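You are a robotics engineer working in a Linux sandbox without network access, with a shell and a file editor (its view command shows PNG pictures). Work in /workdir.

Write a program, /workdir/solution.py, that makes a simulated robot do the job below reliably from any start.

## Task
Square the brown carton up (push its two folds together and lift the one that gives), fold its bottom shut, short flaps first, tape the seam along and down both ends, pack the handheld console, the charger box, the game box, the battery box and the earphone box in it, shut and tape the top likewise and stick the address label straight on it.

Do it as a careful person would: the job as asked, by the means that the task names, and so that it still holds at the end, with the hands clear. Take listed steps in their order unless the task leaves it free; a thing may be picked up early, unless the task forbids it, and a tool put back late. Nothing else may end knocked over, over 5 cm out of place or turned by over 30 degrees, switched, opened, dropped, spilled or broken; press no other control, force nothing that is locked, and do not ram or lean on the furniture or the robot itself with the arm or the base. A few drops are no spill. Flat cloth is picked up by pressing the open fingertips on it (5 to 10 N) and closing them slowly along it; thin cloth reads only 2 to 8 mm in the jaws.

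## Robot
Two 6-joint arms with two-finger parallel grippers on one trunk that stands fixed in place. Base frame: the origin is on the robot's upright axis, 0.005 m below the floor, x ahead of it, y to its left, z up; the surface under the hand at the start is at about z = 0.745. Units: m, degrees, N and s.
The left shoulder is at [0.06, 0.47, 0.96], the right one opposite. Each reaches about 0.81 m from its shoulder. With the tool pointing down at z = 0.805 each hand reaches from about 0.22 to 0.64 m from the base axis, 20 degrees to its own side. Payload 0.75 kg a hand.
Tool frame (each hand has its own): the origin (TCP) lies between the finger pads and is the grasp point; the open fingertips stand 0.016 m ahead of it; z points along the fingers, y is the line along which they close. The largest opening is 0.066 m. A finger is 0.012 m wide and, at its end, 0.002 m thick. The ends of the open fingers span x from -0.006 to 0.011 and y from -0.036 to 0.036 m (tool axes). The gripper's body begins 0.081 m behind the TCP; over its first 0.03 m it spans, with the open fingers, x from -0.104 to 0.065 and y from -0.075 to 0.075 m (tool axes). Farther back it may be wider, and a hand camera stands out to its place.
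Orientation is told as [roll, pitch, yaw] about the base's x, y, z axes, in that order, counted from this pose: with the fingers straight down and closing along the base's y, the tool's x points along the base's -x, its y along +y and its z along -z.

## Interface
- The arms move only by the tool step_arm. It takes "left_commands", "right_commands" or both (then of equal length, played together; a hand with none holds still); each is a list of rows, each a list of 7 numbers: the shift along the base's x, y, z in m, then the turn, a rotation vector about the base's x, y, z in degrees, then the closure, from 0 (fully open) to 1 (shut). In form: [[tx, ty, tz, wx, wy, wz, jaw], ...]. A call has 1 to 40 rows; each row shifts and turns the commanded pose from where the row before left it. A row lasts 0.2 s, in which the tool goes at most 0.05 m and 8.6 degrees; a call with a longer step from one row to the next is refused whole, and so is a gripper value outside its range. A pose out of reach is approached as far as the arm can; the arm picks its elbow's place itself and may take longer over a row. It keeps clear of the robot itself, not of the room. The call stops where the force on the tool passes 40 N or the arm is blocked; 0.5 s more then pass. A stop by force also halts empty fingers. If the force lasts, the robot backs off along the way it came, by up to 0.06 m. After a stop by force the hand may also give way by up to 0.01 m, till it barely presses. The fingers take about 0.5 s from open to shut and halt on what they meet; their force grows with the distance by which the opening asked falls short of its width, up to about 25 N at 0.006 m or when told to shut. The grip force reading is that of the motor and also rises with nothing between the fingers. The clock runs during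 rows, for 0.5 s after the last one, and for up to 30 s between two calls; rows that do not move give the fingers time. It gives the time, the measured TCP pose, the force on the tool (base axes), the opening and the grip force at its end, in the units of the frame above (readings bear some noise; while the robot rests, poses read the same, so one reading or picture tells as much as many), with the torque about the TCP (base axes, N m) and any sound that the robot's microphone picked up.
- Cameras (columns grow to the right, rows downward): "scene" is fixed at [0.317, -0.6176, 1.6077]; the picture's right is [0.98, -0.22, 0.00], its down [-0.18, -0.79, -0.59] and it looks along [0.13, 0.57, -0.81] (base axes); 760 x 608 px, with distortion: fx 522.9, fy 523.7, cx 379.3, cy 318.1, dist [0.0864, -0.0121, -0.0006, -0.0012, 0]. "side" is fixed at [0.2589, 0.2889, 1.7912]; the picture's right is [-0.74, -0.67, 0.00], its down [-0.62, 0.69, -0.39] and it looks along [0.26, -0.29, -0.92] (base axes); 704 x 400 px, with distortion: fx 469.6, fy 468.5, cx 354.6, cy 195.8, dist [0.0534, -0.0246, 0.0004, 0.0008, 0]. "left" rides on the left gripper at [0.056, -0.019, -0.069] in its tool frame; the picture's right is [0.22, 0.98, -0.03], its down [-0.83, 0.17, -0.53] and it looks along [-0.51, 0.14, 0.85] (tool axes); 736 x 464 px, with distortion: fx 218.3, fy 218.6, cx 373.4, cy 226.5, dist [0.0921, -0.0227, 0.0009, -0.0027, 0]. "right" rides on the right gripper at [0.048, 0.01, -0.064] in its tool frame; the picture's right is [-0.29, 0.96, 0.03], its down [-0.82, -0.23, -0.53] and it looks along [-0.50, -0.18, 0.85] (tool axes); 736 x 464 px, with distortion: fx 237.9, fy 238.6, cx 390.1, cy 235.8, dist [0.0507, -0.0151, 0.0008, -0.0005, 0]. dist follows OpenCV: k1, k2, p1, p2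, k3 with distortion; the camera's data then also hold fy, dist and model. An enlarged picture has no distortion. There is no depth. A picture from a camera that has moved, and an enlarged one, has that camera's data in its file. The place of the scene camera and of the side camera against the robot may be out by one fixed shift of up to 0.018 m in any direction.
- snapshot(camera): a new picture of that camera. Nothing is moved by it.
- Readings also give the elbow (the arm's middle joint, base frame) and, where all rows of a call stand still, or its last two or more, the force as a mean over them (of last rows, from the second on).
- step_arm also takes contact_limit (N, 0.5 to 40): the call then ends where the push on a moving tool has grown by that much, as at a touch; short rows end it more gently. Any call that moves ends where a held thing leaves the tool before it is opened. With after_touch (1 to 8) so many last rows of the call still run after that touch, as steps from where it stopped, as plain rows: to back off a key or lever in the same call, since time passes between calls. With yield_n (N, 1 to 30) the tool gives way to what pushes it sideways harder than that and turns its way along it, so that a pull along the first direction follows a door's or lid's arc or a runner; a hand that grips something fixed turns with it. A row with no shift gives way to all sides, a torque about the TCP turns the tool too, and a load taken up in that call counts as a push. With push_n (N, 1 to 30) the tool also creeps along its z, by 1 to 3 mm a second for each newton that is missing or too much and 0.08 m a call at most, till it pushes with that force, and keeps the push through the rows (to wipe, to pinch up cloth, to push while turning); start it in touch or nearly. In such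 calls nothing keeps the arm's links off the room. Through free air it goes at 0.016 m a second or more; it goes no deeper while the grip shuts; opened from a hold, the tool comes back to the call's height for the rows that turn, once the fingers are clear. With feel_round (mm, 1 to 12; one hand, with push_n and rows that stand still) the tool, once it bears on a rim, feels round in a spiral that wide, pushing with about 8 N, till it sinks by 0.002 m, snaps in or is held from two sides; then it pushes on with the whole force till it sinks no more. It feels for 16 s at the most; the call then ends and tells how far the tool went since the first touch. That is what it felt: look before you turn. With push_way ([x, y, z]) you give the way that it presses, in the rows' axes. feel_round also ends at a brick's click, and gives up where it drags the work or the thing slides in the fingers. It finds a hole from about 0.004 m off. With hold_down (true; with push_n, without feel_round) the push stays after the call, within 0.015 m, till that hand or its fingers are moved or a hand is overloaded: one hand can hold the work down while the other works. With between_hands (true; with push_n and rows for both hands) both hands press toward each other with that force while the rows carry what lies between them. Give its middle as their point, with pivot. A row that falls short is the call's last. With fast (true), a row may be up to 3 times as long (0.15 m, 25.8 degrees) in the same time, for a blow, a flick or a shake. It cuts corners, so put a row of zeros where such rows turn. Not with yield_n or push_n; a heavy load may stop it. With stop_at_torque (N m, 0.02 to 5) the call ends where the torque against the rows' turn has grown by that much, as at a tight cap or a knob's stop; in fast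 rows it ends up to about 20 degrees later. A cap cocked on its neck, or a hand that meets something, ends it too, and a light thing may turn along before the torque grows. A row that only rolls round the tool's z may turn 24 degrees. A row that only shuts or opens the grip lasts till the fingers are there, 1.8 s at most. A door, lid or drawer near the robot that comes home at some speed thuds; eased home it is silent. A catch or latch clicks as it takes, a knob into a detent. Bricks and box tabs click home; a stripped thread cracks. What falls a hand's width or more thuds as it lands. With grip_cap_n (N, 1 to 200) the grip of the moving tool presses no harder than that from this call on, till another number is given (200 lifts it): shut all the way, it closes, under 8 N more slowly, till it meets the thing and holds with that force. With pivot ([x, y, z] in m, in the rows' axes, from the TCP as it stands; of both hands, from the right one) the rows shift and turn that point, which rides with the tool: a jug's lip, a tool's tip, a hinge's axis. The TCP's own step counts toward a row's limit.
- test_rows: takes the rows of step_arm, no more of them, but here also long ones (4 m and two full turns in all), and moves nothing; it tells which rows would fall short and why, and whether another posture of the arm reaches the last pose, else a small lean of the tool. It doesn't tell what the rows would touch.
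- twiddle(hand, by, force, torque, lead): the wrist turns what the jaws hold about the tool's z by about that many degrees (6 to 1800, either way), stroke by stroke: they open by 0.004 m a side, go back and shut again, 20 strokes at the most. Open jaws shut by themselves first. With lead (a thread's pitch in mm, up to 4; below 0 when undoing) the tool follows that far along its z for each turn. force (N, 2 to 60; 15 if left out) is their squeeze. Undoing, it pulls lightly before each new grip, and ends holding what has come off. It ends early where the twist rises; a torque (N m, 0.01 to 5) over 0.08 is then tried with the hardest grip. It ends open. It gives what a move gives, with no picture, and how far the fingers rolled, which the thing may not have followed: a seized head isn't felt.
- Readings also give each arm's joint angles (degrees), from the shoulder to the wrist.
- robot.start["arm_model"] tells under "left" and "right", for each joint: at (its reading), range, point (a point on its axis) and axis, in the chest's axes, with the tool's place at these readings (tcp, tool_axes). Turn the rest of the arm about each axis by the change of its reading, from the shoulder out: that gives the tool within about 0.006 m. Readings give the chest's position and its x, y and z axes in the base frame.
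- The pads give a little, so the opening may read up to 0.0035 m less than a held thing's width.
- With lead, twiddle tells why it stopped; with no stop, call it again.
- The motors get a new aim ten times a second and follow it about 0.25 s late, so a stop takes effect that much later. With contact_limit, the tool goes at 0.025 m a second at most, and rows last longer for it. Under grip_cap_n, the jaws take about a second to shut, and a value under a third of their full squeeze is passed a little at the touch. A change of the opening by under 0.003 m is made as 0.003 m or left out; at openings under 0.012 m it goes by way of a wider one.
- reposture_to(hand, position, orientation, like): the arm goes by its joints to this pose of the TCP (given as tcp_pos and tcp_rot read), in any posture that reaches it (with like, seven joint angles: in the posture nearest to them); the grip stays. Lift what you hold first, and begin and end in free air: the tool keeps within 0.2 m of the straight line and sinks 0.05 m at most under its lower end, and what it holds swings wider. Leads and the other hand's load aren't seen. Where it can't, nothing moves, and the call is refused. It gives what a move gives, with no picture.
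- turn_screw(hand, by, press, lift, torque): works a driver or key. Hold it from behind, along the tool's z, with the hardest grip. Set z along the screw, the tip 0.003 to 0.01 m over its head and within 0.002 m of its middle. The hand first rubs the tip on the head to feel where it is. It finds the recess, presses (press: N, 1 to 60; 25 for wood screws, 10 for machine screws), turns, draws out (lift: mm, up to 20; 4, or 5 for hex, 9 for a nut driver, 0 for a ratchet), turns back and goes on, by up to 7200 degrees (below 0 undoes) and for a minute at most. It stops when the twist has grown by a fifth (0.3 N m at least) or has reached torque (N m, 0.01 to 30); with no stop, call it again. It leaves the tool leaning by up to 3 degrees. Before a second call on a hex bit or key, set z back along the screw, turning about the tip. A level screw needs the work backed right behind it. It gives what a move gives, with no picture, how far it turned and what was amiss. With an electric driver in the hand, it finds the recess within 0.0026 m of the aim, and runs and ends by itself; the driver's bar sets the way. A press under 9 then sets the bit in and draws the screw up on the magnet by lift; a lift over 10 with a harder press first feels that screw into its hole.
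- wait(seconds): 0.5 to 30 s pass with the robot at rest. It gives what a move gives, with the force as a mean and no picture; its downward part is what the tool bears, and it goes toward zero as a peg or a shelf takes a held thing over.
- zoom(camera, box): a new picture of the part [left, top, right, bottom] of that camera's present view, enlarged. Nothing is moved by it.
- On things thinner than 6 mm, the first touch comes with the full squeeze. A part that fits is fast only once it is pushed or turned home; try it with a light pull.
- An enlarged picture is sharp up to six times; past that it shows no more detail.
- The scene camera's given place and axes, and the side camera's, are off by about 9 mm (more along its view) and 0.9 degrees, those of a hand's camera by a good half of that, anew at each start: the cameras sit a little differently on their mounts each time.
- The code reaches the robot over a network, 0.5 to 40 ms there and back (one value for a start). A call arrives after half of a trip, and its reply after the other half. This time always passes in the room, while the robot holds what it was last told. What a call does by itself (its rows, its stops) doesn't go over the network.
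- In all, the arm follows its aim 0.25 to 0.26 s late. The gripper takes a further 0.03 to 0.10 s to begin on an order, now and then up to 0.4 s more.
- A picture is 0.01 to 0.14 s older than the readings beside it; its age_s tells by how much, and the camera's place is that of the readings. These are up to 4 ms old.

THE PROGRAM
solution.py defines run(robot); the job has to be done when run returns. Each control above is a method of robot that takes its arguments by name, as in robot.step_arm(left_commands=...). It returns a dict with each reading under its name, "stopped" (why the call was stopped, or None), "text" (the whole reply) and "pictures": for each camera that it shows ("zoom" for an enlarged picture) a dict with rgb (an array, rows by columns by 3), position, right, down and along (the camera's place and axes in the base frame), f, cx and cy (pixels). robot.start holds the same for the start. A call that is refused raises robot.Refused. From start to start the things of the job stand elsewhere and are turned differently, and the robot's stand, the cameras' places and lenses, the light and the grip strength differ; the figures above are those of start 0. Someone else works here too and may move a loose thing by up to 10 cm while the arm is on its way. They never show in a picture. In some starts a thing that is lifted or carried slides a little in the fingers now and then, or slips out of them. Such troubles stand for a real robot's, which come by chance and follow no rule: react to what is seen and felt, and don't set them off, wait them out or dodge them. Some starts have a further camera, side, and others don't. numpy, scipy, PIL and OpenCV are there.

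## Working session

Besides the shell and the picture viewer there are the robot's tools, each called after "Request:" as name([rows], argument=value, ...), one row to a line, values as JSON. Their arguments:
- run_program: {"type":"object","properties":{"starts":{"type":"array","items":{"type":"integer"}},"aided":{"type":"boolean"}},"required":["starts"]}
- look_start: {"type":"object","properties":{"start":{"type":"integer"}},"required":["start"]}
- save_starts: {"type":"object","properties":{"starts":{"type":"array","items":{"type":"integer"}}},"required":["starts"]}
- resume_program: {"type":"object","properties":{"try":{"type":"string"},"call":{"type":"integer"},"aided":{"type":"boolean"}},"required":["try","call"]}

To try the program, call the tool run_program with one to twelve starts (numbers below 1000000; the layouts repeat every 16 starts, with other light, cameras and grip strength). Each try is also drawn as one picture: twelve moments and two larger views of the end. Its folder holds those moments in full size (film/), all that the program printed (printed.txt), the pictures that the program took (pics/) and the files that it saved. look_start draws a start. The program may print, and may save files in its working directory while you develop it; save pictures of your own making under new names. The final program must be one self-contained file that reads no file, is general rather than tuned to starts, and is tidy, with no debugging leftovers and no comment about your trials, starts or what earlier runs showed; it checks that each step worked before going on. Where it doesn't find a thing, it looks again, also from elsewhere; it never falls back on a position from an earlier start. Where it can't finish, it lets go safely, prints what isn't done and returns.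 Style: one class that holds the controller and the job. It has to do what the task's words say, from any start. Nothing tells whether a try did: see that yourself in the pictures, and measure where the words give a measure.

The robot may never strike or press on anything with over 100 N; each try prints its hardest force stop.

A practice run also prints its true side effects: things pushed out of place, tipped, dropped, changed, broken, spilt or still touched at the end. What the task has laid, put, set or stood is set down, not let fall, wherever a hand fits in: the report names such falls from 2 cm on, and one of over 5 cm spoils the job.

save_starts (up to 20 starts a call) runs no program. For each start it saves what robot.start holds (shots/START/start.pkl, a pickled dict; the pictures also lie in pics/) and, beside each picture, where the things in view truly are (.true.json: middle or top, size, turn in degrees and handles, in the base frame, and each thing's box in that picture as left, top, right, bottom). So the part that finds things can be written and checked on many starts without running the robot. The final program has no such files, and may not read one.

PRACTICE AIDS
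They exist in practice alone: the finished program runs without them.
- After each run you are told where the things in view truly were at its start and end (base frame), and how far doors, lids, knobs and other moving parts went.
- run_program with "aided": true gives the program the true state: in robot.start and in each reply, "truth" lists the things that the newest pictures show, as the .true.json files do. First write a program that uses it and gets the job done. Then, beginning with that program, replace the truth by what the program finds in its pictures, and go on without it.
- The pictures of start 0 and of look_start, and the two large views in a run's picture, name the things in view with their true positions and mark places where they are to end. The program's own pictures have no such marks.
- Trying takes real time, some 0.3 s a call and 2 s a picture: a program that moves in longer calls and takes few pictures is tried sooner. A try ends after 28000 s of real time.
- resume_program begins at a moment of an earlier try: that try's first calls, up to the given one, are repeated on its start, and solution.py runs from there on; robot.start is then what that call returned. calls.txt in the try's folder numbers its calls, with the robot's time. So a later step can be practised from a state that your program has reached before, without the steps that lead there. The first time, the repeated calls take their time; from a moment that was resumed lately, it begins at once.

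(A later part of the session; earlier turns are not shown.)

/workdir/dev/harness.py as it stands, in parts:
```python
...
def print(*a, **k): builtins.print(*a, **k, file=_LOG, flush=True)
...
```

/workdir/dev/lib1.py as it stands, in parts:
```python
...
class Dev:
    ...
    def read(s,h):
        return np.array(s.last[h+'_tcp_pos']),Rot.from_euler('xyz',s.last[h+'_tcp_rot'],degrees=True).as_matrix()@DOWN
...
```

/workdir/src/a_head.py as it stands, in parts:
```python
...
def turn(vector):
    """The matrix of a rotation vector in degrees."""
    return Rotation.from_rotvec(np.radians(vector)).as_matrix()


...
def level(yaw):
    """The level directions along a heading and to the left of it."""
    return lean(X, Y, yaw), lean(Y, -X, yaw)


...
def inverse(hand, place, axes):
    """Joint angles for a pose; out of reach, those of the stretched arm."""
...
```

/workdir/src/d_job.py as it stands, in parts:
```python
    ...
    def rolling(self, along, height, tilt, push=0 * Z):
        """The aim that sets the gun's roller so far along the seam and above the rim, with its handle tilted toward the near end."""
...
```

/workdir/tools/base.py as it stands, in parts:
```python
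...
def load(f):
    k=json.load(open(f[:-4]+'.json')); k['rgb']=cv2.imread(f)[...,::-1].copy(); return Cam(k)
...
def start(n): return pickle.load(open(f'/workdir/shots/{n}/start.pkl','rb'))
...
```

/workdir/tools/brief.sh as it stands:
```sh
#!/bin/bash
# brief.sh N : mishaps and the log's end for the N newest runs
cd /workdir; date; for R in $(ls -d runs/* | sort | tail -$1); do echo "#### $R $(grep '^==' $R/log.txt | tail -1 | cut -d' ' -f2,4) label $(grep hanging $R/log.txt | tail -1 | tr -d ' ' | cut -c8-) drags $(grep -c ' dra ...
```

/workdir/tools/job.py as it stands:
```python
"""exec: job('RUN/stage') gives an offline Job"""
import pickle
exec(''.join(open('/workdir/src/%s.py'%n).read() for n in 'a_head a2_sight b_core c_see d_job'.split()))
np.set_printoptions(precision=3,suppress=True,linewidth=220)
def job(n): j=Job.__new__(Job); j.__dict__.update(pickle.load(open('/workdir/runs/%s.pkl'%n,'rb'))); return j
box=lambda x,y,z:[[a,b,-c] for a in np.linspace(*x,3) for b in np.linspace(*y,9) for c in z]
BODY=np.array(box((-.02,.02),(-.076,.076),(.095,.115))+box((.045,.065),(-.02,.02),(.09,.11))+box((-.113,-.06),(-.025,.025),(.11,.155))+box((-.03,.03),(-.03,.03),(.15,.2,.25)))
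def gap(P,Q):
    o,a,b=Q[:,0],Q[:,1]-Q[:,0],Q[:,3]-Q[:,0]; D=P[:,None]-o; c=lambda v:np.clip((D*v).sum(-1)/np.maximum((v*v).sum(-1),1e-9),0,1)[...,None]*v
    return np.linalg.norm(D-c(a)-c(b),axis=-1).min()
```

Request:
run_program(starts=[10,14,15,5,33,34], aided=true)

```text
start 10: the program ran to its end; ended at 996 s after 574 calls; force stops 0; side effects: none; picture: runs/097_start10/film.png
truly, at the start (base frame, m): handheld console middle [0.703, 0.54, 0.754], turned -83.0 degrees; brown carton inside top [0.438, 0.246, 0.815], turned -99.0 degrees; charger box middle [0.607, 0.56, 0.762], turned -162.0 degrees; game box middle [0.619, 0.462, 0.754], turned -46.0 degrees; battery box middle [0.524, 0.571, 0.755], turned 179.0 degrees; earphone box middle [0.496, 0.478, 0.758], turned 45.0 degrees; address label middle [0.409, -0.38, 0.82], turned -86.0 degrees; brown carton back bottom flap middle [0.372, 0.105, 0.748], turned to 0.0 degrees (shut 90.0, open 0.0); brown carton back wall middle [0.46, 0.092, 0.748], turned to 178.0 degrees (shut 90.0, open 0.0); brown carton front bottom flap middle [0.394, 0.253, 0.738], turned to 0.0 degrees (shut 90.0, open 0.0); brown carton back top flap middle [0.548, 0.078, 0.748], turned to 0.0 degrees (shut 90.0, open 0.0); brown carton left bottom flap middle [0.403, 0.287, 0.745], turned to 0.0 degrees (shut 90.0, open 0.0); brown carton left wall middle [0.487, 0.275, 0.745], turned to 2.0 degrees (shut 90.0, open 0.0); black job board middle [0.587, 0.506, 0.741], turned 84.0 degrees; red tape gun middle [0.466, -0.253, 0.774], turned 14.0 degrees; brown carton front top flap middle [0.57, 0.227, 0.738], turned to 0.0 degrees (shut 90.0, open 0.0)
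truly, at the end (base frame, m): brown carton middle [0.513, 0.039, 0.789], turned -67.0 degrees; handheld console middle [0.413, 0.076, 0.754], turned 23.0 degrees; brown carton inside top [0.442, 0.01, 0.744], turned -67.0 degrees; charger box middle [0.41, -0.005, 0.758], turned -157.0 degrees; game box middle [0.492, -0.047, 0.753], turned 22.0 degrees; battery box middle [0.478, 0.022, 0.75], turned -157.0 degrees; earphone box middle [0.477, 0.024, 0.774], turned 113.0 degrees; address label middle [0.416, -0.002, 0.842], turned -158.0 degrees; brown carton left top flap middle [0.414, 0.078, 0.836], turned to 90.0 degrees (shut 90.0, open 0.0); brown carton left wall middle [0.399, 0.113, 0.789], turned to 89.7 degrees (shut 90.0, open 0.0); brown carton front top flap middle [0.477, 0.025, 0.84], turned to 90.2 degrees (shut 90.0, open 0.0); brown carton back top flap middle [0.406, -0.006, 0.84], turned to 90.3 degrees (shut 90.0, open 0.0); brown carton left bottom flap middle [0.414, 0.078, 0.742], turned to 89.7 degrees (shut 90.0, open 0.0); brown carton back wall middle [0.371, -0.02, 0.789], turned to 90.3 degrees (shut 90.0, open 0.0); brown carton right top flap middle [0.47, -0.058, 0.836], turned to 90.0 degrees (shut 90.0, open 0.0); brown carton front bottom flap middle [0.477, 0.025, 0.738], turned to 90.0 degrees (shut 90.0, open 0.0)
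truly, parts that move: brown carton back bottom flap turns from 90 (shut) to 0 (open) degrees: 0 at the start, -2.8 to 90.3 on the way, 90 at the end; brown carton back wall turns from 90 (shut) to 0 (open) degrees: 178 at the start, 45 to 178 on the way, 90.3 at the end; brown carton front bottom flap turns from 90 (shut) to 0 (open) degrees: 0 at the start, 0 to 90.3 on the way, 90 at the end; brown carton back top flap turns from 90 (shut) to 0 (open) degrees: 0 at the start, -106.3 to 90.3 on the way, 90.3 at the end; brown carton left bottom flap turns from 90 (shut) to 0 (open) degrees: 0 at the start, 0 to 141.4 on the way, 89.7 at the end; brown carton left wall turns from 90 (shut) to 0 (open) degrees: 2 at the start, 2 to 90.9 on the way, 89.7 at the end; brown carton front top flap turns from 90 (shut) to 0 (open) degrees: 0 at the start, -104.5 to 90.3 on the way, 90.2 at the end; brown carton left top flap turns from 90 (shut) to 0 (open) degrees: 0 at the start, 0 to 141.3 on the way, 90 at the end

start 14: the program ran to its end; ended at 1037 s after 615 calls; force stops 1, the hardest at 40 N; side effects: none; picture: runs/097_start14/film.png
truly, at the start (base frame, m): brown carton middle [0.462, 0.116, 0.737], turned -96.0 degrees; handheld console middle [0.514, 0.419, 0.753], turned -110.0 degrees; brown carton inside top [0.418, 0.121, 0.814], turned -96.0 degrees; charger box middle [0.588, 0.404, 0.762], turned 67.0 degrees; game box middle [0.607, 0.512, 0.753], turned 5.0 degrees; battery box middle [0.705, 0.376, 0.754], turned 57.0 degrees; earphone box middle [0.705, 0.504, 0.758], turned 64.0 degrees; address label middle [0.341, -0.365, 0.819], turned -101.0 degrees; brown carton back bottom flap middle [0.358, -0.023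, 0.746], turned to 0.0 degrees (shut 90.0, open 0.0); brown carton right bottom flap middle [0.358, -0.059, 0.74], turned to -0.0 degrees (shut 90.0, open 0.0); brown carton back wall middle [0.446, -0.033, 0.746], turned to 178.0 degrees (shut 90.0, open 0.0); brown carton front bottom flap middle [0.374, 0.126, 0.737], turned to 0.0 degrees (shut 90.0, open 0.0); brown carton right wall middle [0.442, -0.068, 0.74], turned to 2.0 degrees (shut 90.0, open 0.0); brown carton left bottom flap middle [0.382, 0.16, 0.744], turned to 0.0 degrees (shut 90.0, open 0.0); brown carton left wall middle [0.466, 0.151, 0.744], turned to 2.0 degrees (shut 90.0, open 0.0); brown carton back top flap middle [0.534, -0.043, 0.746], turned to 0.0 degrees (shut 90.0, open 0.0)
truly, at the end (base frame, m): brown carton middle [0.51, 0.042, 0.788], turned -67.0 degrees; handheld console middle [0.412, 0.075, 0.753], turned -158.0 degrees; brown carton inside top [0.44, 0.011, 0.743], turned -67.0 degrees; charger box middle [0.409, -0.002, 0.757], turned 23.0 degrees; game box middle [0.488, -0.05, 0.752], turned 24.0 degrees; battery box middle [0.475, 0.027, 0.75], turned 23.0 degrees; earphone box middle [0.473, 0.025, 0.775], turned -156.0 degrees; address label middle [0.414, -0.001, 0.84], turned -157.0 degrees; brown carton left top flap middle [0.411, 0.078, 0.835], turned to 90.0 degrees (shut 90.0, open 0.0); brown carton left wall middle [0.395, 0.113, 0.788], turned to 89.5 degrees (shut 90.0, open 0.0); brown carton front top flap middle [0.475, 0.027, 0.838], turned to 90.2 degrees (shut 90.0, open 0.0); brown carton back top flap middle [0.405, -0.005, 0.838], turned to 90.3 degrees (shut 90.0, open 0.0); brown carton left bottom flap middle [0.411, 0.078, 0.741], turned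 to 89.7 degrees (shut 90.0, open 0.0); brown carton back wall middle [0.37, -0.02, 0.788], turned to 90.5 degrees (shut 90.0, open 0.0); brown carton right top flap middle [0.469, -0.057, 0.835], turned to 90.0 degrees (shut 90.0, open 0.0); label feeder middle [0.362, -0.365, 0.781], turned -99.0 degrees
truly, parts that move: brown carton back bottom flap turns from 90 (shut) to 0 (open) degrees: 0 at the start, -2.9 to 90.3 on the way, 90 at the end; brown carton right bottom flap turns from 90 (shut) to 0 (open) degrees: -0 at the start, -0 to 140.8 on the way, 89.7 at the end; brown carton back wall turns from 90 (shut) to 0 (open) degrees: 178 at the start, 45 to 178 on the way, 90.5 at the end; brown carton front bottom flap turns from 90 (shut) to 0 (open) degrees: 0 at the start, 0 to 90.3 on the way, 90 at the end; brown carton right wall turns from 90 (shut) to 0 (open) degrees: 2 at the start, 2 to 135 on the way, 89.5 at the end; brown carton left bottom flap turns from 90 (shut) to 0 (open) degrees: 0 at the start, 0 to 140.8 on the way, 89.7 at the end; brown carton left wall turns from 90 (shut) to 0 (open) degrees: 2 at the start, 2 to 89.7 on the way, 89.5 at the end; brown carton back top flap turns from 90 (shut) to 0 (open) degrees: 0 at the start, -104.6 to 90.3 on the way, 90.3 at the end

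start 15: the program ran to its end; ended at 952 s after 543 calls; force stops 0; side effects: none; picture: runs/097_start15/film.png
truly, at the start (base frame, m): brown carton middle [0.497, 0.157, 0.744], turned -90.0 degrees; handheld console middle [0.388, 0.399, 0.76], turned 83.0 degrees; brown carton inside top [0.453, 0.157, 0.821], turned -90.0 degrees; charger box middle [0.508, 0.376, 0.767], turned -102.0 degrees; game box middle [0.46, 0.48, 0.759], turned 156.0 degrees; battery box middle [0.622, 0.388, 0.76], turned 178.0 degrees; earphone box middle [0.575, 0.475, 0.763], turned -55.0 degrees; address label middle [0.415, -0.35, 0.826], turned -85.0 degrees; brown carton back bottom flap middle [0.408, 0.007, 0.753], turned to 0.0 degrees (shut 90.0, open 0.0); brown carton right bottom flap middle [0.411, -0.028, 0.747], turned to -0.0 degrees (shut 90.0, open 0.0); brown carton back wall middle [0.496, 0.007, 0.753], turned to 178.0 degrees (shut 90.0, open 0.0); brown carton right wall middle [0.496, -0.028, 0.747], turned to 2.0 degrees (shut 90.0, open 0.0); brown carton front bottom flap middle [0.408, 0.157, 0.744], turned to 0.0 degrees (shut 90.0, open 0.0); brown carton left bottom flap middle [0.412, 0.192, 0.751], turned to 0.0 degrees (shut 90.0, open 0.0); red tape gun middle [0.463, -0.227, 0.779], turned 5.0 degrees; brown carton back top flap middle [0.585, 0.006, 0.753], turned to 0.0 degrees (shut 90.0, open 0.0)
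truly, at the end (base frame, m): brown carton middle [0.509, 0.045, 0.795], turned -68.0 degrees; handheld console middle [0.411, 0.078, 0.759], turned 20.0 degrees; brown carton inside top [0.438, 0.016, 0.75], turned -68.0 degrees; charger box middle [0.409, 0.001, 0.762], turned -158.0 degrees; game box middle [0.484, -0.045, 0.758], turned -160.0 degrees; battery box middle [0.476, 0.029, 0.755], turned -159.0 degrees; earphone box middle [0.473, 0.03, 0.777], turned -68.0 degrees; address label middle [0.414, 0.005, 0.847], turned -158.0 degrees; brown carton left top flap middle [0.411, 0.083, 0.842], turned to 89.9 degrees (shut 90.0, open 0.0); brown carton left wall middle [0.396, 0.118, 0.795], turned to 89.1 degrees (shut 90.0, open 0.0); brown carton back top flap middle [0.403, -0.001, 0.845], turned to 90.2 degrees (shut 90.0, open 0.0); brown carton front top flap middle [0.474, 0.03, 0.845], turned to 90.2 degrees (shut 90.0, open 0.0); brown carton back wall middle [0.368, -0.016, 0.795], turned to 90.9 degrees (shut 90.0, open 0.0); brown carton left bottom flap middle [0.411, 0.083, 0.748], turned to 89.7 degrees (shut 90.0, open 0.0); brown carton right top flap middle [0.466, -0.054, 0.842], turned to 89.9 degrees (shut 90.0, open 0.0); brown carton back bottom flap middle [0.403, -0.001, 0.744], turned to 90.0 degrees (shut 90.0, open 0.0)
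truly, parts that move: brown carton back bottom flap turns from 90 (shut) to 0 (open) degrees: 0 at the start, -2 to 90.3 on the way, 90 at the end; brown carton right bottom flap turns from 90 (shut) to 0 (open) degrees: -0 at the start, -0 to 140.9 on the way, 89.7 at the end; brown carton back wall turns from 90 (shut) to 0 (open) degrees: 178 at the start, 45 to 178 on the way, 90.9 at the end; brown carton right wall turns from 90 (shut) to 0 (open) degrees: 2 at the start, 2 to 135 on the way, 89.1 at the end; brown carton front bottom flap turns from 90 (shut) to 0 (open) degrees: 0 at the start, 0 to 90.3 on the way, 90 at the end; brown carton left bottom flap turns from 90 (shut) to 0 (open) degrees: 0 at the start, 0 to 141.4 on the way, 89.7 at the end; brown carton back top flap turns from 90 (shut) to 0 (open) degrees: 0 at the start, -111.9 to 90.3 on the way, 90.2 at the end; brown carton left wall turns from 90 (shut) to 0 (open) degrees: 2 at the start, 2 to 90 on the way, 89.1 at the end

start 5: the program ran to its end; ended at 965 s after 554 calls; force stops 0; side effects: none; picture: runs/097_start5/film.png
truly, at the start (base frame, m): brown carton middle [0.47, 0.054, 0.746], turned -92.0 degrees; handheld console middle [0.485, 0.475, 0.762], turned 163.0 degrees; brown carton inside top [0.425, 0.055, 0.823], turned -92.0 degrees; charger box middle [0.451, 0.376, 0.769], turned 103.0 degrees; game box middle [0.564, 0.378, 0.761], turned 110.0 degrees; battery box middle [0.482, 0.258, 0.762], turned -174.0 degrees; earphone box middle [0.587, 0.277, 0.765], turned -155.0 degrees; address label middle [0.418, -0.393, 0.828], turned -88.0 degrees; brown carton back bottom flap middle [0.377, -0.093, 0.755], turned to 0.0 degrees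 (shut 90.0, open 0.0); brown carton right bottom flap middle [0.379, -0.128, 0.749], turned to -0.0 degrees (shut 90.0, open 0.0); brown carton front bottom flap middle [0.381, 0.057, 0.746], turned to 0.0 degrees (shut 90.0, open 0.0); brown carton back wall middle [0.465, -0.096, 0.755], turned to 178.0 degrees (shut 90.0, open 0.0); brown carton left bottom flap middle [0.386, 0.092, 0.753], turned to 0.0 degrees (shut 90.0, open 0.0); brown carton right wall middle [0.464, -0.131, 0.749], turned to 2.0 degrees (shut 90.0, open 0.0); brown carton left wall middle [0.471, 0.089, 0.753], turned to 2.0 degrees (shut 90.0, open 0.0); brown carton back top flap middle [0.554, -0.099, 0.755], turned to 0.0 degrees (shut 90.0, open 0.0)
truly, at the end (base frame, m): brown carton middle [0.513, 0.041, 0.797], turned -67.0 degrees; handheld console middle [0.42, 0.073, 0.762], turned -158.0 degrees; brown carton inside top [0.443, 0.011, 0.752], turned -67.0 degrees; charger box middle [0.416, -0.005, 0.764], turned -157.0 degrees; game box middle [0.491, -0.046, 0.76], turned -158.0 degrees; battery box middle [0.478, 0.028, 0.758], turned -157.0 degrees; earphone box middle [0.479, 0.025, 0.78], turned -157.0 degrees; address label middle [0.416, -0.005, 0.849], turned -157.0 degrees; brown carton left top flap middle [0.414, 0.078, 0.844], turned to 90.0 degrees (shut 90.0, open 0.0); brown carton left wall middle [0.399, 0.113, 0.797], turned to 89.4 degrees (shut 90.0, open 0.0); brown carton back top flap middle [0.408, -0.005, 0.847], turned to 90.3 degrees (shut 90.0, open 0.0); brown carton front top flap middle [0.478, 0.026, 0.847], turned to 90.2 degrees (shut 90.0, open 0.0); brown carton back wall middle [0.372, -0.02, 0.797], turned to 90.6 degrees (shut 90.0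, open 0.0); brown carton left bottom flap middle [0.414, 0.078, 0.75], turned to 89.7 degrees (shut 90.0, open 0.0); brown carton right top flap middle [0.471, -0.057, 0.844], turned to 90.0 degrees (shut 90.0, open 0.0); brown carton back bottom flap middle [0.408, -0.005, 0.746], turned to 90.0 degrees (shut 90.0, open 0.0)
truly, parts that move: brown carton back bottom flap turns from 90 (shut) to 0 (open) degrees: 0 at the start, -2.4 to 90.3 on the way, 90 at the end; brown carton right bottom flap turns from 90 (shut) to 0 (open) degrees: -0 at the start, -0 to 141 on the way, 89.7 at the end; brown carton front bottom flap turns from 90 (shut) to 0 (open) degrees: 0 at the start, -0.8 to 90.3 on the way, 90 at the end; brown carton back wall turns from 90 (shut) to 0 (open) degrees: 178 at the start, 45 to 178 on the way, 90.6 at the end; brown carton left bottom flap turns from 90 (shut) to 0 (open) degrees: 0 at the start, 0 to 142 on the way, 89.7 at the end; brown carton right wall turns from 90 (shut) to 0 (open) degrees: 2 at the start, 2 to 135 on the way, 89.4 at the end; brown carton left wall turns from 90 (shut) to 0 (open) degrees: 2 at the start, 2 to 89.7 on the way, 89.4 at the end; brown carton back top flap turns from 90 (shut) to 0 (open) degrees: 0 at the start, -103.8 to 90.3 on the way, 90.3 at the end

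start 33: the program ran to its end; ended at 1056 s after 620 calls; force stops 0; side effects: none; picture: runs/097_start33/film.png
truly, at the start (base frame, m): handheld console middle [0.456, 0.378, 0.753], turned 21.0 degrees; brown carton inside top [0.456, 0.078, 0.813], turned -115.0 degrees; charger box middle [0.499, 0.296, 0.76], turned 163.0 degrees; game box middle [0.57, 0.385, 0.752], turned 83.0 degrees; battery box middle [0.623, 0.263, 0.753], turned 15.0 degrees; earphone box middle [0.651, 0.373, 0.756], turned 165.0 degrees; address label middle [0.408, -0.401, 0.818], turned -96.0 degrees; brown carton back bottom flap middle [0.352, -0.039, 0.746], turned to 0.0 degrees (shut 90.0, open 0.0); brown carton right bottom flap middle [0.34, -0.072, 0.739], turned to -0.0 degrees (shut 90.0, open 0.0); brown carton back wall middle [0.432, -0.076, 0.746], turned to 178.0 degrees (shut 90.0, open 0.0); brown carton right wall middle [0.417, -0.108, 0.739], turned to 2.0 degrees (shut 90.0, open 0.0); brown carton front bottom flap middle [0.416, 0.097, 0.737], turned to 0.0 degrees (shut 90.0, open 0.0); brown carton back top flap middle [0.513, -0.114, 0.746], turned to 0.0 degrees (shut 90.0, open 0.0); brown carton left bottom flap middle [0.434, 0.127, 0.743], turned to 0.0 degrees (shut 90.0, open 0.0); brown carton right top flap middle [0.494, -0.144, 0.739], turned to -0.0 degrees (shut 90.0, open 0.0); black job board middle [0.568, 0.354, 0.739], turned -117.0 degrees
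truly, at the end (base frame, m): brown carton middle [0.517, 0.039, 0.787], turned -67.0 degrees; handheld console middle [0.415, 0.071, 0.752], turned 22.0 degrees; brown carton inside top [0.447, 0.009, 0.743], turned -67.0 degrees; charger box middle [0.415, -0.003, 0.756], turned -157.0 degrees; game box middle [0.491, -0.05, 0.751], turned -160.0 degrees; battery box middle [0.483, 0.025, 0.749], turned 22.0 degrees; earphone box middle [0.482, 0.023, 0.772], turned -158.0 degrees; address label middle [0.422, -0.001, 0.84], turned -156.0 degrees; brown carton left top flap middle [0.418, 0.076, 0.834], turned to 90.0 degrees (shut 90.0, open 0.0); brown carton left wall middle [0.403, 0.111, 0.787], turned to 89.4 degrees (shut 90.0, open 0.0); brown carton back top flap middle [0.412, -0.008, 0.838], turned to 90.3 degrees (shut 90.0, open 0.0); brown carton front top flap middle [0.482, 0.024, 0.838], turned to 90.2 degrees (shut 90.0, open 0.0); brown carton back wall middle [0.376, -0.023, 0.787], turned to 90.6 degrees (shut 90.0, open 0.0); brown carton left bottom flap middle [0.418, 0.076, 0.74], turned to 89.7 degrees (shut 90.0, open 0.0); brown carton right top flap middle [0.476, -0.06, 0.834], turned to 90.0 degrees (shut 90.0, open 0.0); brown carton back bottom flap middle [0.412, -0.008, 0.737], turned to 90.0 degrees (shut 90.0, open 0.0)
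truly, parts that move: brown carton back bottom flap turns from 90 (shut) to 0 (open) degrees: 0 at the start, -2.1 to 90.3 on the way, 90 at the end; brown carton right bottom flap turns from 90 (shut) to 0 (open) degrees: -0 at the start, -0 to 140.6 on the way, 89.7 at the end; brown carton back wall turns from 90 (shut) to 0 (open) degrees: 178 at the start, 45 to 178 on the way, 90.6 at the end; brown carton right wall turns from 90 (shut) to 0 (open) degrees: 2 at the start, 2 to 135 on the way, 89.4 at the end; brown carton front bottom flap turns from 90 (shut) to 0 (open) degrees: 0 at the start, 0 to 90.3 on the way, 90 at the end; brown carton back top flap turns from 90 (shut) to 0 (open) degrees: 0 at the start, -103.9 to 90.3 on the way, 90.3 at the end; brown carton left bottom flap turns from 90 (shut) to 0 (open) degrees: 0 at the start, -0.1 to 140.8 on the way, 89.7 at the end; brown carton right top flap turns from 90 (shut) to 0 (open) degrees: -0 at the start, -0 to 140.7 on the way, 90 at the end

start 34: the program ran to its end; ended at 1053 s after 623 calls; force stops 0; side effects: none; picture: runs/097_start34/film.png
truly, at the start (base frame, m): brown carton middle [0.488, 0.083, 0.747], turned -103.0 degrees; handheld console middle [0.648, 0.497, 0.763], turned -30.0 degrees; brown carton inside top [0.445, 0.094, 0.823], turned -103.0 degrees; charger box middle [0.567, 0.448, 0.769], turned 82.0 degrees; game box middle [0.667, 0.397, 0.761], turned -105.0 degrees; battery box middle [0.543, 0.336, 0.762], turned -75.0 degrees; earphone box middle [0.669, 0.278, 0.765], turned 10.0 degrees; address label middle [0.333, -0.416, 0.828], turned -103.0 degrees; brown carton back bottom flap middle [0.367, -0.042, 0.756],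 turned to 0.0 degrees (shut 90.0, open 0.0); brown carton right bottom flap middle [0.362, -0.077, 0.749], turned to -0.0 degrees (shut 90.0, open 0.0); brown carton back wall middle [0.453, -0.063, 0.756], turned to 178.0 degrees (shut 90.0, open 0.0); brown carton front bottom flap middle [0.402, 0.104, 0.747], turned to 0.0 degrees (shut 90.0, open 0.0); brown carton right wall middle [0.445, -0.097, 0.749], turned to 2.0 degrees (shut 90.0, open 0.0); brown carton left bottom flap middle [0.414, 0.137, 0.753], turned to 0.0 degrees (shut 90.0, open 0.0); brown carton left wall middle [0.496, 0.117, 0.753], turned to 2.0 degrees (shut 90.0, open 0.0); brown carton back top flap middle [0.54, -0.083, 0.756], turned to 0.0 degrees (shut 90.0, open 0.0)
truly, at the end (base frame, m): brown carton middle [0.511, 0.035, 0.797], turned -67.0 degrees; handheld console middle [0.413, 0.068, 0.762], turned 21.0 degrees; brown carton inside top [0.44, 0.005, 0.753], turned -67.0 degrees; charger box middle [0.407, -0.01, 0.764], turned -157.0 degrees; game box middle [0.486, -0.053, 0.76], turned -159.0 degrees; battery box middle [0.474, 0.019, 0.758], turned 23.0 degrees; earphone box middle [0.476, 0.021, 0.779], turned 23.0 degrees; address label middle [0.416, -0.003, 0.85], turned -156.0 degrees; brown carton left top flap middle [0.412, 0.073, 0.844], turned to 90.0 degrees (shut 90.0, open 0.0); brown carton left wall middle [0.397, 0.108, 0.797], turned to 89.5 degrees (shut 90.0, open 0.0); brown carton back top flap middle [0.405, -0.011, 0.848], turned to 90.3 degrees (shut 90.0, open 0.0); brown carton front top flap middle [0.476, 0.02, 0.848], turned to 90.2 degrees (shut 90.0, open 0.0); brown carton back wall middle [0.37, -0.025, 0.797], turned to 90.5 degrees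 (shut 90.0, open 0.0); brown carton left bottom flap middle [0.412, 0.073, 0.75], turned to 89.7 degrees (shut 90.0, open 0.0); brown carton right top flap middle [0.469, -0.063, 0.844], turned to 90.0 degrees (shut 90.0, open 0.0); label feeder middle [0.357, -0.419, 0.79], turned -105.0 degrees
truly, parts that move: brown carton back bottom flap turns from 90 (shut) to 0 (open) degrees: 0 at the start, -2.9 to 90.3 on the way, 90 at the end; brown carton right bottom flap turns from 90 (shut) to 0 (open) degrees: -0 at the start, -0 to 140.6 on the way, 89.7 at the end; brown carton back wall turns from 90 (shut) to 0 (open) degrees: 178 at the start, 45 to 178 on the way, 90.5 at the end; brown carton front bottom flap turns from 90 (shut) to 0 (open) degrees: 0 at the start, -0.8 to 90.3 on the way, 90 at the end; brown carton right wall turns from 90 (shut) to 0 (open) degrees: 2 at the start, 2 to 135 on the way, 89.5 at the end; brown carton left bottom flap turns from 90 (shut) to 0 (open) degrees: 0 at the start, 0 to 141.7 on the way, 89.7 at the end; brown carton left wall turns from 90 (shut) to 0 (open) degrees: 2 at the start, 2 to 90.9 on the way, 89.5 at the end; brown carton back top flap turns from 90 (shut) to 0 (open) degrees: 0 at the start, -104.7 to 90.3 on the way, 90.3 at the end
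```

```bash
cd /workdir && tools/brief.sh 6
```

```text
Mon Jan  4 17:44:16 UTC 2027
#### runs/097_start10 end 574 label [1.1,-0.3,-1.0][1,-1,-1][0.65]#90 drags 3 tapes 2
#### runs/097_start14 end 615 label [-0.1,1.1,-1.2][-3,1,-1][0.42]#94 drags 2 tapes 4
open MISHAP 83 in row 4 (right hand):  at 40 N 
tape1 MISHAP 179 in row 21 (right hand): the held thing left the tool; the commanded pose is now the measured one
tape2 MISHAP 484 in row 18 (right hand): the held thing left the tool; the commanded pose is now the measured one
#### runs/097_start15 end 543 label [2.4,1.2,-0.3][-1,6,0][0.67]#80 drags 0 tapes 2
pack MISHAP 329 in row 5 (left hand): the held thing left the tool; the commanded pose is now the measured one
#### runs/097_start33 end 620 label [1.9,2.5,1.4][5,3,1][0.56]#96 drags 2 tapes 3
pack MISHAP 304 the left hand has missed the game box
tape2 MISHAP 487 the right hand cannot get to [ 0.48 -0.11 1.04]
#### runs/097_start34 end 623 label [3.2,2.8,1.5][1,-1,1][0.56]#95 drags 2 tapes 3
pack MISHAP 275 in row 1 (left hand): the held thing left the tool; the commanded pose is now the measured one
tape2 MISHAP 463 in row 12 (right hand): the held thing left the tool; the commanded pose is now the measured one
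#### runs/097_start5 end 554 label [-0.2,-4.4,0.3][0,-3,0][0.62]#85 drags 2 tapes 2
```

```bash
cd /workdir && cat > tools/mis.sh <<'EOF'
#!/bin/bash
# mis.sh RUN CALL [before] [after]: compact log round a mishap
cd /workdir; grep -B${3:-4} -A${4:-6} "MISHAP $2 " runs/$1/log.txt | sed -E 's/ (back|front|left|right)[BTW]=-?[0-9]+//g; s/, /,/g; s/ +/ /g; s/ q3 [0-9]+//g; s/ box \[.*//; s/ C\[.*//; s/the arms were stopped: stopped//; s/; the commanded.*//' | cut -c1-190
EOF
chmod +x tools/mis.sh; tools/mis.sh 097_start14 179 5 12; echo; tools/mis.sh 097_start14 484 4 10; echo; tools/mis.sh 097_start34 463 4 10
```

```text
 176 r [352,-267,820] err [0,-1,-1] F [1,0,-1] w35.9/0
 177 r [384,-268,760] err [0,2,2] F [0,0,0] w27.9/0
 178 r [384,-268,760] err [0,1,2] F [0,2,4] w21.9/21
 clasp the tape gun [21.7,21.9]
 179 r [469,-300,907] err [0,1,1] F [-4,-1,-2] w0.0/16
 MISHAP 179  in row 21 (right hand): the held thing left the tool
 179 l [322,223,1060] err [1,0,0] F [-6,5,-4] w65.9/0 r [469,-300,907] err [0,0,0] F [-4,0,-2] w0.0/16
 182 l [322,222,1060] err [0,0,0] F [-6,4,-3] w65.9/0
 183 r [470,-300,908] err [1,0,0] F [0,1,-2] w11.0/0
 184 r [466,-307,980] err [1,1,5] F [-1,0,-1] w11.0/0
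 185 r [461,-316,1046] err [1,0,2] F [0,0,-1] w11.0/0
 186 l [324,222,1054] err [1,-1,-6] F [0,-1,0] w65.9/0 r [325,-173,1048] err [1,0,0] F [0,0,-1] w65.9/0
 carton [394,-44,-38,0,87,90,51,52] err [3,0,-1,1,-1,2,-2,-1] [0.31] #19
 191 l [303,93,1020] err [1,-1,-2] F [1,-2,1] w65.9/0 r [476,-189,967] err [1,0,1] F [1,1,-1] w65.9/0
 tape False 74221.444411111...000 0010000000363..100... #21
 194 r [323,-301,1009] err [2,-1,1] F [2,1,-2] w65.9/0
 gun [481,-280,-26,772] [0.43] #22
 198 r [410,-267,841] err [-1,0,1] F [1,0,-1] w35.9/0

 482 r [443,-280,761] err [0,1,2] F [0,1,-1] w27.9/0
 483 r [443,-280,761] err [1,1,2] F [-2,0,3] w21.9/20
 clasp the tape gun [21.7,21.9]
 484 r [489,-336,893] err [-13,19,-13] F [7,0,2] w0.0/16
 MISHAP 484  in row 18 (right hand): the held thing left the tool
 484 l [322,226,1057] err [1,-1,1] F [-5,3,-3] w65.9/0 r [489,-336,893] err [0,0,0] F [-1,0,0] w0.0/16
 487 l [321,227,1057] err [0,0,0] F [-9,7,-6] w65.9/0
 488 r [489,-336,892] err [0,0,0] F [-2,0,-3] w11.0/0
 489 r [483,-342,965] err [1,1,4] F [-1,0,-1] w11.0/0
 490 r [477,-349,1034] err [1,0,4] F [-1,0,0] w11.0/0
 491 l [321,227,1057] err [0,0,0] F [-4,4,-1] w65.9/0 r [322,-176,1044] err [0,1,-1] F [1,0,-1] w65.7/0
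 carton [394,-45,-39,1,84,90,47,45] err [3,0,0,0,-3,3,1,1] [0.36] #80
 496 l [307,91,947] err [4,-3,-4] F [0,-1,-2] w65.9/0 r [473,-191,896] err [1,0,1] F [0,0,0] w65.7/0
 tape False 87110.d...00003...000 0000000002302..100... #82
 499 r [333,-310,1012] err [0,-1,0] F [1,1,0] w65.7/0

 461 r [380,-315,770] err [2,0,0] F [0,0,0] w27.9/0
 462 r [380,-316,770] err [2,0,0] F [1,-2,4] w21.7/32
 clasp the tape gun [21.7,21.7]
 463 r [400,-317,837] err [-61,31,-78] F [2,1,-1] w0.0/25
 MISHAP 463  in row 12 (right hand): the held thing left the tool
 463 l [315,206,1069] err [-3,-2,3] F [-8,6,-7] w65.7/0 r [400,-317,837] err [0,0,0] F [2,2,-1] w0.0/25
 466 l [316,207,1069] err [-2,-1,3] F [-7,4,-4] w65.7/0
 467 r [401,-318,837] err [0,0,0] F [2,1,-2] w11.0/0
 468 r [400,-324,912] err [1,1,4] F [0,0,-1] w11.0/0
 469 r [397,-334,980] err [0,-1,1] F [0,0,0] w11.0/0
 470 r [395,-343,1045] err [0,0,1] F [1,0,0] w11.0/0
 471 l [316,207,1069] err [-2,-1,3] F [-4,2,-2] w65.7/0 r [325,-177,1047] err [1,0,-1] F [1,1,0] w65.9/0
 carton [402,-54,-41,1,82,90,47,47] err [2,5,0,1,-5,3,1,1] [0.38] #80
 476 l [318,72,968] err [2,0,-4] F [0,-1,0] w65.7/0 r [475,-203,910] err [0,1,1] F [2,0,0] w65.9/0
 tape False 89010...d.10001...001 0000000000402..000... #82
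```

```bash
cd /workdir && tools/mis.sh 097_start15 329 4 12 | cut -c1-150; echo; tools/mis.sh 097_start34 275 4 12| cut -c1-150; echo; tools/mis.sh 097_start33 304 7 2| cut -c1-150; echo;  tools/mis.sh 097_start33 487 12 3 | cut -c1-170; grep -l "held thing left" runs/*/log.txt | tr '\n' ' '
```

```text
 327 l [628,381,757] err [-1,-1,0] F [-3,0,-1] w66.1/0
 328 l [628,380,756] err [-1,-1,-1] F [-8,1,-1] w37.3/13
 clasp the battery
 329 l [630,380,821] err [1,-1,-1] F [-5,0,4] w2.0/0
 MISHAP 329  in row 5 (left hand): the held thing left the tool
 329 l [630,380,821] err [0,0,0] F [-10,1,-2] w2.0/0 r [323,-157,1053] err [0,0,-1] F [3,3,1] w66.1/0
 332 l [632,380,818] err [2,-1,4] F [4,0,-1] w0.0/18
 333 l [632,380,818] err [2,0,4] F [-8,2,-3] w11.0/0
 334 l [628,382,894] err [4,-1,7] F [4,-1,0] w11.0/0
 335 l [618,389,955] err [0,4,-7] F [41,-6,13] w11.0/0
 336 r [323,-157,1053] err [0,0,-1] F [8,8,5] w66.1/0
 337 l [328,219,1061] err [1,-1,7] F [0,1,0] w66.1/0 r [323,-157,1053] err [0,0,-1] F [10,9,7] w66.1/0
 carton [419,51,-96,2,-1,-1,-63,-65] err [4,-3,-1,0,-1,-1,0,1] [0.28] #49
 342 l [424,100,976] err [-1,-1,4] F [1,-1,-1] w66.1/0
 344 l [397,352,1037] err [1,-1,-2] F [1,0,0] w66.1/0
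 346 l [398,466,1039] err [0,0,0] F [0,0,-1] w66.1/0
 items bat[7,-6,-1,1] ear[8,-5,0,1] [0.59,0.57] #53

 273 l [564,453,767] err [-2,-1,-1] F [1,-1,1] w43.3/12
 clasp the charger
 274 l [564,453,833] err [-2,-1,0] F [1,0,0] w39.7/0
 275 l [565,451,838] err [140,370,-134] F [13,-2,1] w15.8/0
 MISHAP 275  in row 1 (left hand): the held thing left the tool
 275 l [565,451,838] err [0,0,0] F [1,-1,-1] w15.8/0 r [328,-159,1061] err [2,0,0] F [4,4,1] w65.9/0
 278 l [568,451,838] err [3,0,8] F [-1,0,0] w0.0/0
 279 l [569,451,838] err [4,0,8] F [0,0,-1] w11.0/0
 280 l [563,452,915] err [3,1,7] F [3,0,0] w11.0/0
 281 l [553,453,986] err [-1,0,4] F [0,1,-1] w11.0/0
 282 l [544,454,1050] err [1,1,0] F [0,0,0] w11.0/0
 283 r [328,-159,1059] err [2,1,-2] F [12,10,9] w65.9/0
 284 l [329,223,1058] err [1,2,2] F [0,0,0] w65.9/0 r [328,-159,1059] err [2,1,-2] F [10,8,6] w65.9/0
 carton [423,52,-93,0,1,0,-61,-60] err [1,5,1,-1,1,0,2,2] [0.27] #36
 289 l [426,102,977] err [0,0,0] F [1,-1,-1] w65.9/0
 291 l [395,351,1038] err [0,-3,-4] F [0,1,-1] w65.9/0
 293 l [399,466,1043] err [1,0,2] F [0,0,-2] w65.9/0

 items gam[-1,-1,1,0] bat[-1,0,0,0] ear[-1,-1,0,0] [0.55,0.46,0.62] #41
 inside cha[-1,-30,21]/0
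 300 l [569,388,814] err [1,5,0] F [1,-1,-1] w66.0/0
 item game
 302 l [568,380,784] err [0,0,-1] F [-1,0,-1] w66.0/0
 303 l [567,379,750] err [0,0,1] F [0,0,-1] w66.0/0
 304 l [567,379,749] err [0,0,0] F [-2,0,-1] w0.0/12
 MISHAP 304 the left hand has missed the game box
 304 l [567,379,749] err [0,0,0] F [-2,0,-1] w0.0/12 r [328,-165,1060] err [1,-2,4] F [-2,-3,0] w65.8/0
 307 l [567,379,749] err [0,0,0] F [-3,0,-1] w11.0/0

 476 l [362,-21,927] err [2,-1,2] F [1,-1,0] w65.5/0 r [620,-230,931] err [-1,1,2] F [2,0,0] w21.6/33 roller [140,0,-11] slip [0,-1,0]
 477 l [359,-20,845] err [-2,0,0] F [4,-8,8] w65.1/0 roller [140,-1,-12] slip [0,-1,0]
 478 l [359,-20,844] err [-2,1,-1] F [-5,4,10] w65.1/0 r [624,-233,887] err [0,1,-1] F [7,-4,-1] w21.6/33 roller [125,1,-20] slip [0,-1,1]
 479 r [624,-233,854] err [-1,1,0] F [6,-3,1] w21.6/33 roller [126,0,-56] slip [0,0,2]
 480 r [608,-218,943] err [-2,4,0] F [6,-1,-1] w21.6/32 roller [126,2,-4] slip [0,0,3]
 481 r [537,-161,1059] err [2,0,1] F [1,1,-1] w21.6/32 roller [128,2,49] slip [0,0,2]
 482 l [360,8,917] err [-1,-1,2] F [0,0,-1] w65.5/0 roller [133,0,48] slip [0,0,2]
 483 r [527,-340,922] err [1,-1,-4] F [0,0,0] w21.6/33 roller [397,-122,-59] slip [0,0,3]
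 484 r [440,-305,775] err [-1,1,0] F [0,1,-1] w21.6/33
 485 r [441,-304,771] err [4,0,13] F [-18,-9,23] w21.9/33
 486 r [437,-303,760] err [-1,1,2] F [-3,0,2] w27.4/0
 487 r [397,-299,918] err [-1,2,2] F [0,0,0] w33.4/0
 MISHAP 487 the right hand cannot get to [ 0.48 -0.11 1.04]
 487 l [360,9,917] err [0,-1,2] F [1,-1,-1] w65.5/0 r [397,-299,918] err [-1,2,2] F [0,0,0] w33.4/0
 490 l [360,9,916] err [0,0,1] F [0,2,-2] w65.5/0
 491 l [360,21,981] err [0,2,-2] F [0,0,-1] w65.5/0
runs/049_start9/log.txt runs/097_start14/log.txt runs/097_start15/log.txt runs/097_start34/log.txt 
```

```bash
cd /workdir && grep -h "^  held" runs/097_start33/log.txt; grep -h "^  held" runs/09[57]*/log.txt runs/08[79]*/log.txt | sed 's/true-seen.*\[0\./ [0./; s/ //g; s/held//' | tr '\n' ' '; echo; tools/mis.sh 097_start33 487 21 0 | head -9 | cut -c1-170; grep -A1 "item game" runs/097_start33/log.txt | grep item; grep "^  items" runs/097_start33/log.txt | cut -c1-120 | head -6
```

```text
  held ([0, 3, 4], [0.8, -1.2, 0.9]) true-seen ([1, 4, -4], [-0.1, 0.4, -1.3]) [0.25]
  held ([-4, 2, -10], [-1.5, -3.5, -2.0]) true-seen ([0, 4, -3], [0.0, -0.2, 0.5]) [0.28]
  held ([1, 2, 2], [-0.0, -0.9, 0.3]) true-seen ([-1, 4, -3], [-0.0, 0.1, -0.8]) [0.31]
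([-8,0,1],[0.9,-0.3,2.0])[0.24] ([-4,3,0],[0.9,1.5,1.2])[0.25] ([0,1,-2],[-0.2,1.7,0.7])[0.39] ([0,0,-2],[-0.8,2.0,0.6])[0.41] ([0,1,-2],[-0.8,2.0,0.8])[0.41] ([0,3,0],[1.7,-0.9,-0.8])[0.32] ([1,3,-5],[0.1,-0.3,0.0])[0.33] ([1,0,0],[0.3,0.7,-0.8])[0.37] ([1,2,1],[-0.4,0.8,-1.2])[0.39] ([1,2,1],[-0.3,0.8,-1.5])[0.37] ([2,1,-5],[0.1,6.1,-0.5])[0.42] ([0,1,-1],[0.4,1.6,0.4])[0.46] ([0,0,-2],[0.7,2.6,-0.0])[0.44] ([1,1,-1],[-0.2,1.0,0.0])[0.39] ([1,0,-1],[-0.6,1.1,-0.1])[0.41] ([0,0,0],[0.5,1.3,0.8])[0.39] ([1,1,0],[0.5,0.7,1.5])[0.43] ([0,1,0],[0.2,0.5,-1.5])[0.38] ([-2,3,-10],[2.0,3.3,2.0])[0.23] ([1,2,-2],[0.1,2.2,-0.0])[0.44] ([2,2,-3],[0.4,3.0,0.1])[0.42] ([0,3,4],[0.8,-1.2,0.9])[0.25] ([-4,2,-10],[-1.5,-3.5,-2.0])[0.28] ([1,2,2],[-0.0,-0.9,0.3])[0.31] ([-1,3,0],[0.1,-0.1,-1.7])[0.27] ([-1,3,1],[0.3,-0.1,-2.0])[0.25] ([0,0,0],[-0.4,-1.3,0.1])[0.46] ([0,-1,0],[0.7,-0.9,0.3])[0.46] ([0,0,1],[-0.0,-0.6,-0.3])[0.39] ([1,0,-2],[-0.6,2.5,-0.5])[0.38] ([0,1,0],[-0.2,0.6,-0.5])[0.39] ([0,1,-1],[-0.2,0.8,-0.1])[0.4] ([7,1,2],[0.0,1.4,-0.1])[0.37] ([1,3,3],[-0.7,0.5,-0.5])[0.32] ([2,1,0],[-0.5,3.7,-1.0])[0.28] ([0,0,3],[-0.4,-1.2,0.4])[0.28] ([1,1,3],[0.2,-1.5,-0.2])[0.47] ([1,1,2],[0.1,-0.7,-0.4])[0.45] ([0,1,4],[-0.7,-1.1,-0.6])[0.33] ([2,2,4],[0.6,-0.5,-0.7])[0.35] ([1,0,0],[-0.6,-0.5,-0.7])[0.44] ([3,2,-2],[-0.0,1.9,-1.2])[0.41] ([2,1,-1],[-0.5,1.2,-0.5])[0.39] ([1,0,-2],[-0.1,0.8,-0.4])[0.41] ([1,-1,3],[-1.5,-1.7,-0.3])[0.3] ([1,1,4],[-0.4,-1.0,1.4])[0.31] ([0,-2,-1],[0.4,-0.7,0.5])[0.36] ([0,1,-2],[0.4,0.6,0.6])[0.36] 
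 465 r [399,-301,816] err [0,-1,0] F [1,0,-2] w35.9/0
 466 r [437,-303,758] err [-1,2,1] F [0,0,-1] w27.8/0
 467 r [437,-303,759] err [-1,1,1] F [-1,-1,5] w21.6/32
 clasp the tape gun [21.7,21.6]
 468 r [524,-327,903] err [0,0,-3] F [0,-1,-2] w21.6/32
 469 r [525,-327,1006] err [0,0,0] F [2,-1,0] w21.6/33 roller [381,-126,25] slip [1,-3,-1]
 470 r [580,-180,1037] err [1,2,1] F [0,1,0] w21.6/33 roller [150,7,35] slip [1,-3,-1]
 471 l [441,16,1051] err [-1,-1,-2] F [0,-1,1] w65.5/0 roller [150,7,35] slip [1,-3,-1]
 held ([-4,2,-10],[-1.5,-3.5,-2.0]) true-seen ([0,4,-3],[0.0,-0.2,0.5]) [0.28]
  item game box [568, 379, 83, 101, 8] [1, 33, 0, 0] [0.61]
  item game box [547, 326, -77, 102, 9] [-2, 0, 0, 1] [0.76]
  item game box [438, -20, -5, 102, 7] [-3, 0, 0, -1] [0.48, 0.57]
  items bat[-1, -1, 0, 1] ear[-1, -1, 0, 0] [0.46, 0.62] #53
  items han[-2, 0, -1, 1] cha[-2, -1, -1, 1] gam[-2, -1, 0, 1] bat[-2, -1, 0, 1] ear[-1, -1, 0, 0] [0.42, 0.48, 0.6, 0.5
  items han[1, 0, -1, -9] cha[-3, 0, 0, 3] gam[-1, -1, 1, -1] bat[-1, 0, 0, 0] ear[-1, -1, 0, 0] [0.33, 0.41, 0.55, 0.46
  items cha[-2, 0, 0, -1] gam[-2, -1, 0, 0] bat[-1, -1, 0, 0] ear[-1, -1, 0, -1] [0.42, 0.55, 0.47, 0.62] #35
  items gam[-1, -1, 1, 0] bat[-1, 0, 0, 0] ear[-1, -1, 0, 0] [0.55, 0.46, 0.62] #41
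  items gam[-2, 0, -1, 1] bat[-1, -1, 0, 0] ear[-1, -1, 0, 0] [0.43, 0.46, 0.62] #47
  items bat[-1, -1, 0, 1] ear[-1, -1, 0, 0] [0.46, 0.62] #53
```

```bash
cd /workdir && cat > tmp/t1.py <<'EOF'
exec(open('/workdir/tools/job.py').read())
import glob,sys
j=job('097_start33/tape2')
for f in sorted(glob.glob('/workdir/runs/097_start33/look_*tape2*')):
    d=pickle.load(open(f,'rb'))
    if d['state'].get('subject')=='held': break
j.carton=d['state']['carton']; h=d['state']['held']; print(j.carton, j.offset)
j.now={'right_finger_force':32}
for tw in ((0,0,0),(-1.5,-3.5,-2)):
    j.held=(h[0]+h[1]@np.array([-4,2,-10])/1e3*any(tw),h[1]@turn(np.array(tw,float)))
    e=level(j.carton[2])[0]
    for a in ((.15,.03,-12),(.125,-.05,-58,-7*e),(.125,.004,-45,-6*e),(.128,.006,-40),(.125,.028,-20),(.11,.027,-6),(.092,.026,8),(.05,.016,10),(-.06,.016,15),(-.12,.016,28),(-.134,.006,42),(-.125,-.05,58,7*e),(-.15,-.05,33)):
        print(a[:3],inverse('right',*j.rolling(*a)[:2]).round())
EOF
python3 tmp/t1.py; python3 - <<'EOF'
import pickle
d=pickle.load(open('/workdir/shots/0/start.pkl','rb'))
print([j['range'] for j in d['arm_model']['right']['joints']])
EOF
```

```text
[  0.399  -0.052 -39.146   1.397  90.     90.     47.156  44.944] {'left': array([ 0.097, -0.339,  0.488, -0.488,  0.047,  1.04 ]), 'right': array([-1.596, -0.064, -0.11 ,  4.08 ,  2.055, -5.052])}
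(0.15, 0.03, -12) [ 17.  19.  85.  56.  42. -59.]
(0.125, -0.05, -58) [  4.  58.  63.  82.  70. -54.]
(0.125, 0.004, -45) [  7.  42.  72.  76.  64. -54.]
(0.128, 0.006, -40) [  8.  37.  75.  73.  60. -57.]
(0.125, 0.028, -20) [ 16.  21.  85.  62.  46. -58.]
(0.11, 0.027, -6) [ 26.  12.  94.  51.  32. -56.]
(0.092, 0.026, 8) [ 38.   7. 100.  21.  18. -34.]
(0.05, 0.016, 10) [ 46.   6. 103.  -6.  14.  -5.]
(-0.06, 0.016, 15) [ 67.   8. 101. -54.  27.  48.]
(-0.12, 0.016, 28) [ 83.  18.  89. -66.  46.  54.]
(-0.134, 0.006, 42) [ 91.  30.  80. -73.  59.  52.]
(-0.125, -0.05, 58) [ 95.  48.  72. -85.  71.  50.]
(-0.15, -0.05, 33) [ 88.  29.  87. -75.  51.  65.]
(0.15, 0.03, -12) [ 18.  15.  93.  64.  36. -68.]
(0.125, -0.05, -58) [  4.  53.  74.  86.  66. -62.]
(0.125, 0.004, -45) [  7.  37.  81.  80.  59. -61.]
(0.128, 0.006, -40) [  8.  33.  84.  78.  55. -64.]
(0.125, 0.028, -20) [ 16.  18.  93.  69.  40. -67.]
(0.11, 0.027, -6) [ 26.   9. 101.  61.  25. -67.]
(0.092, 0.026, 8) [ 39.   4. 107.  26.   9. -39.]
(0.05, 0.016, 10) [ 47.   4. 110. -35.   7.  23.]
(-0.06, 0.016, 15) [ 68.   7. 106. -73.  26.  66.]
(-0.12, 0.016, 28) [ 84.  17.  95. -76.  46.  64.]
(-0.134, 0.006, 42) [ 92.  28.  86. -81.  59.  60.]
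(-0.125, -0.05, 58) [ 96.  47.  79. -91.  71.  56.]
(-0.15, -0.05, 33) [ 90.  29.  92. -83.  52.  74.]Traceback (most recent call last):
  File "<stdin>", line 3, in <module>
KeyError: 'joints'
```

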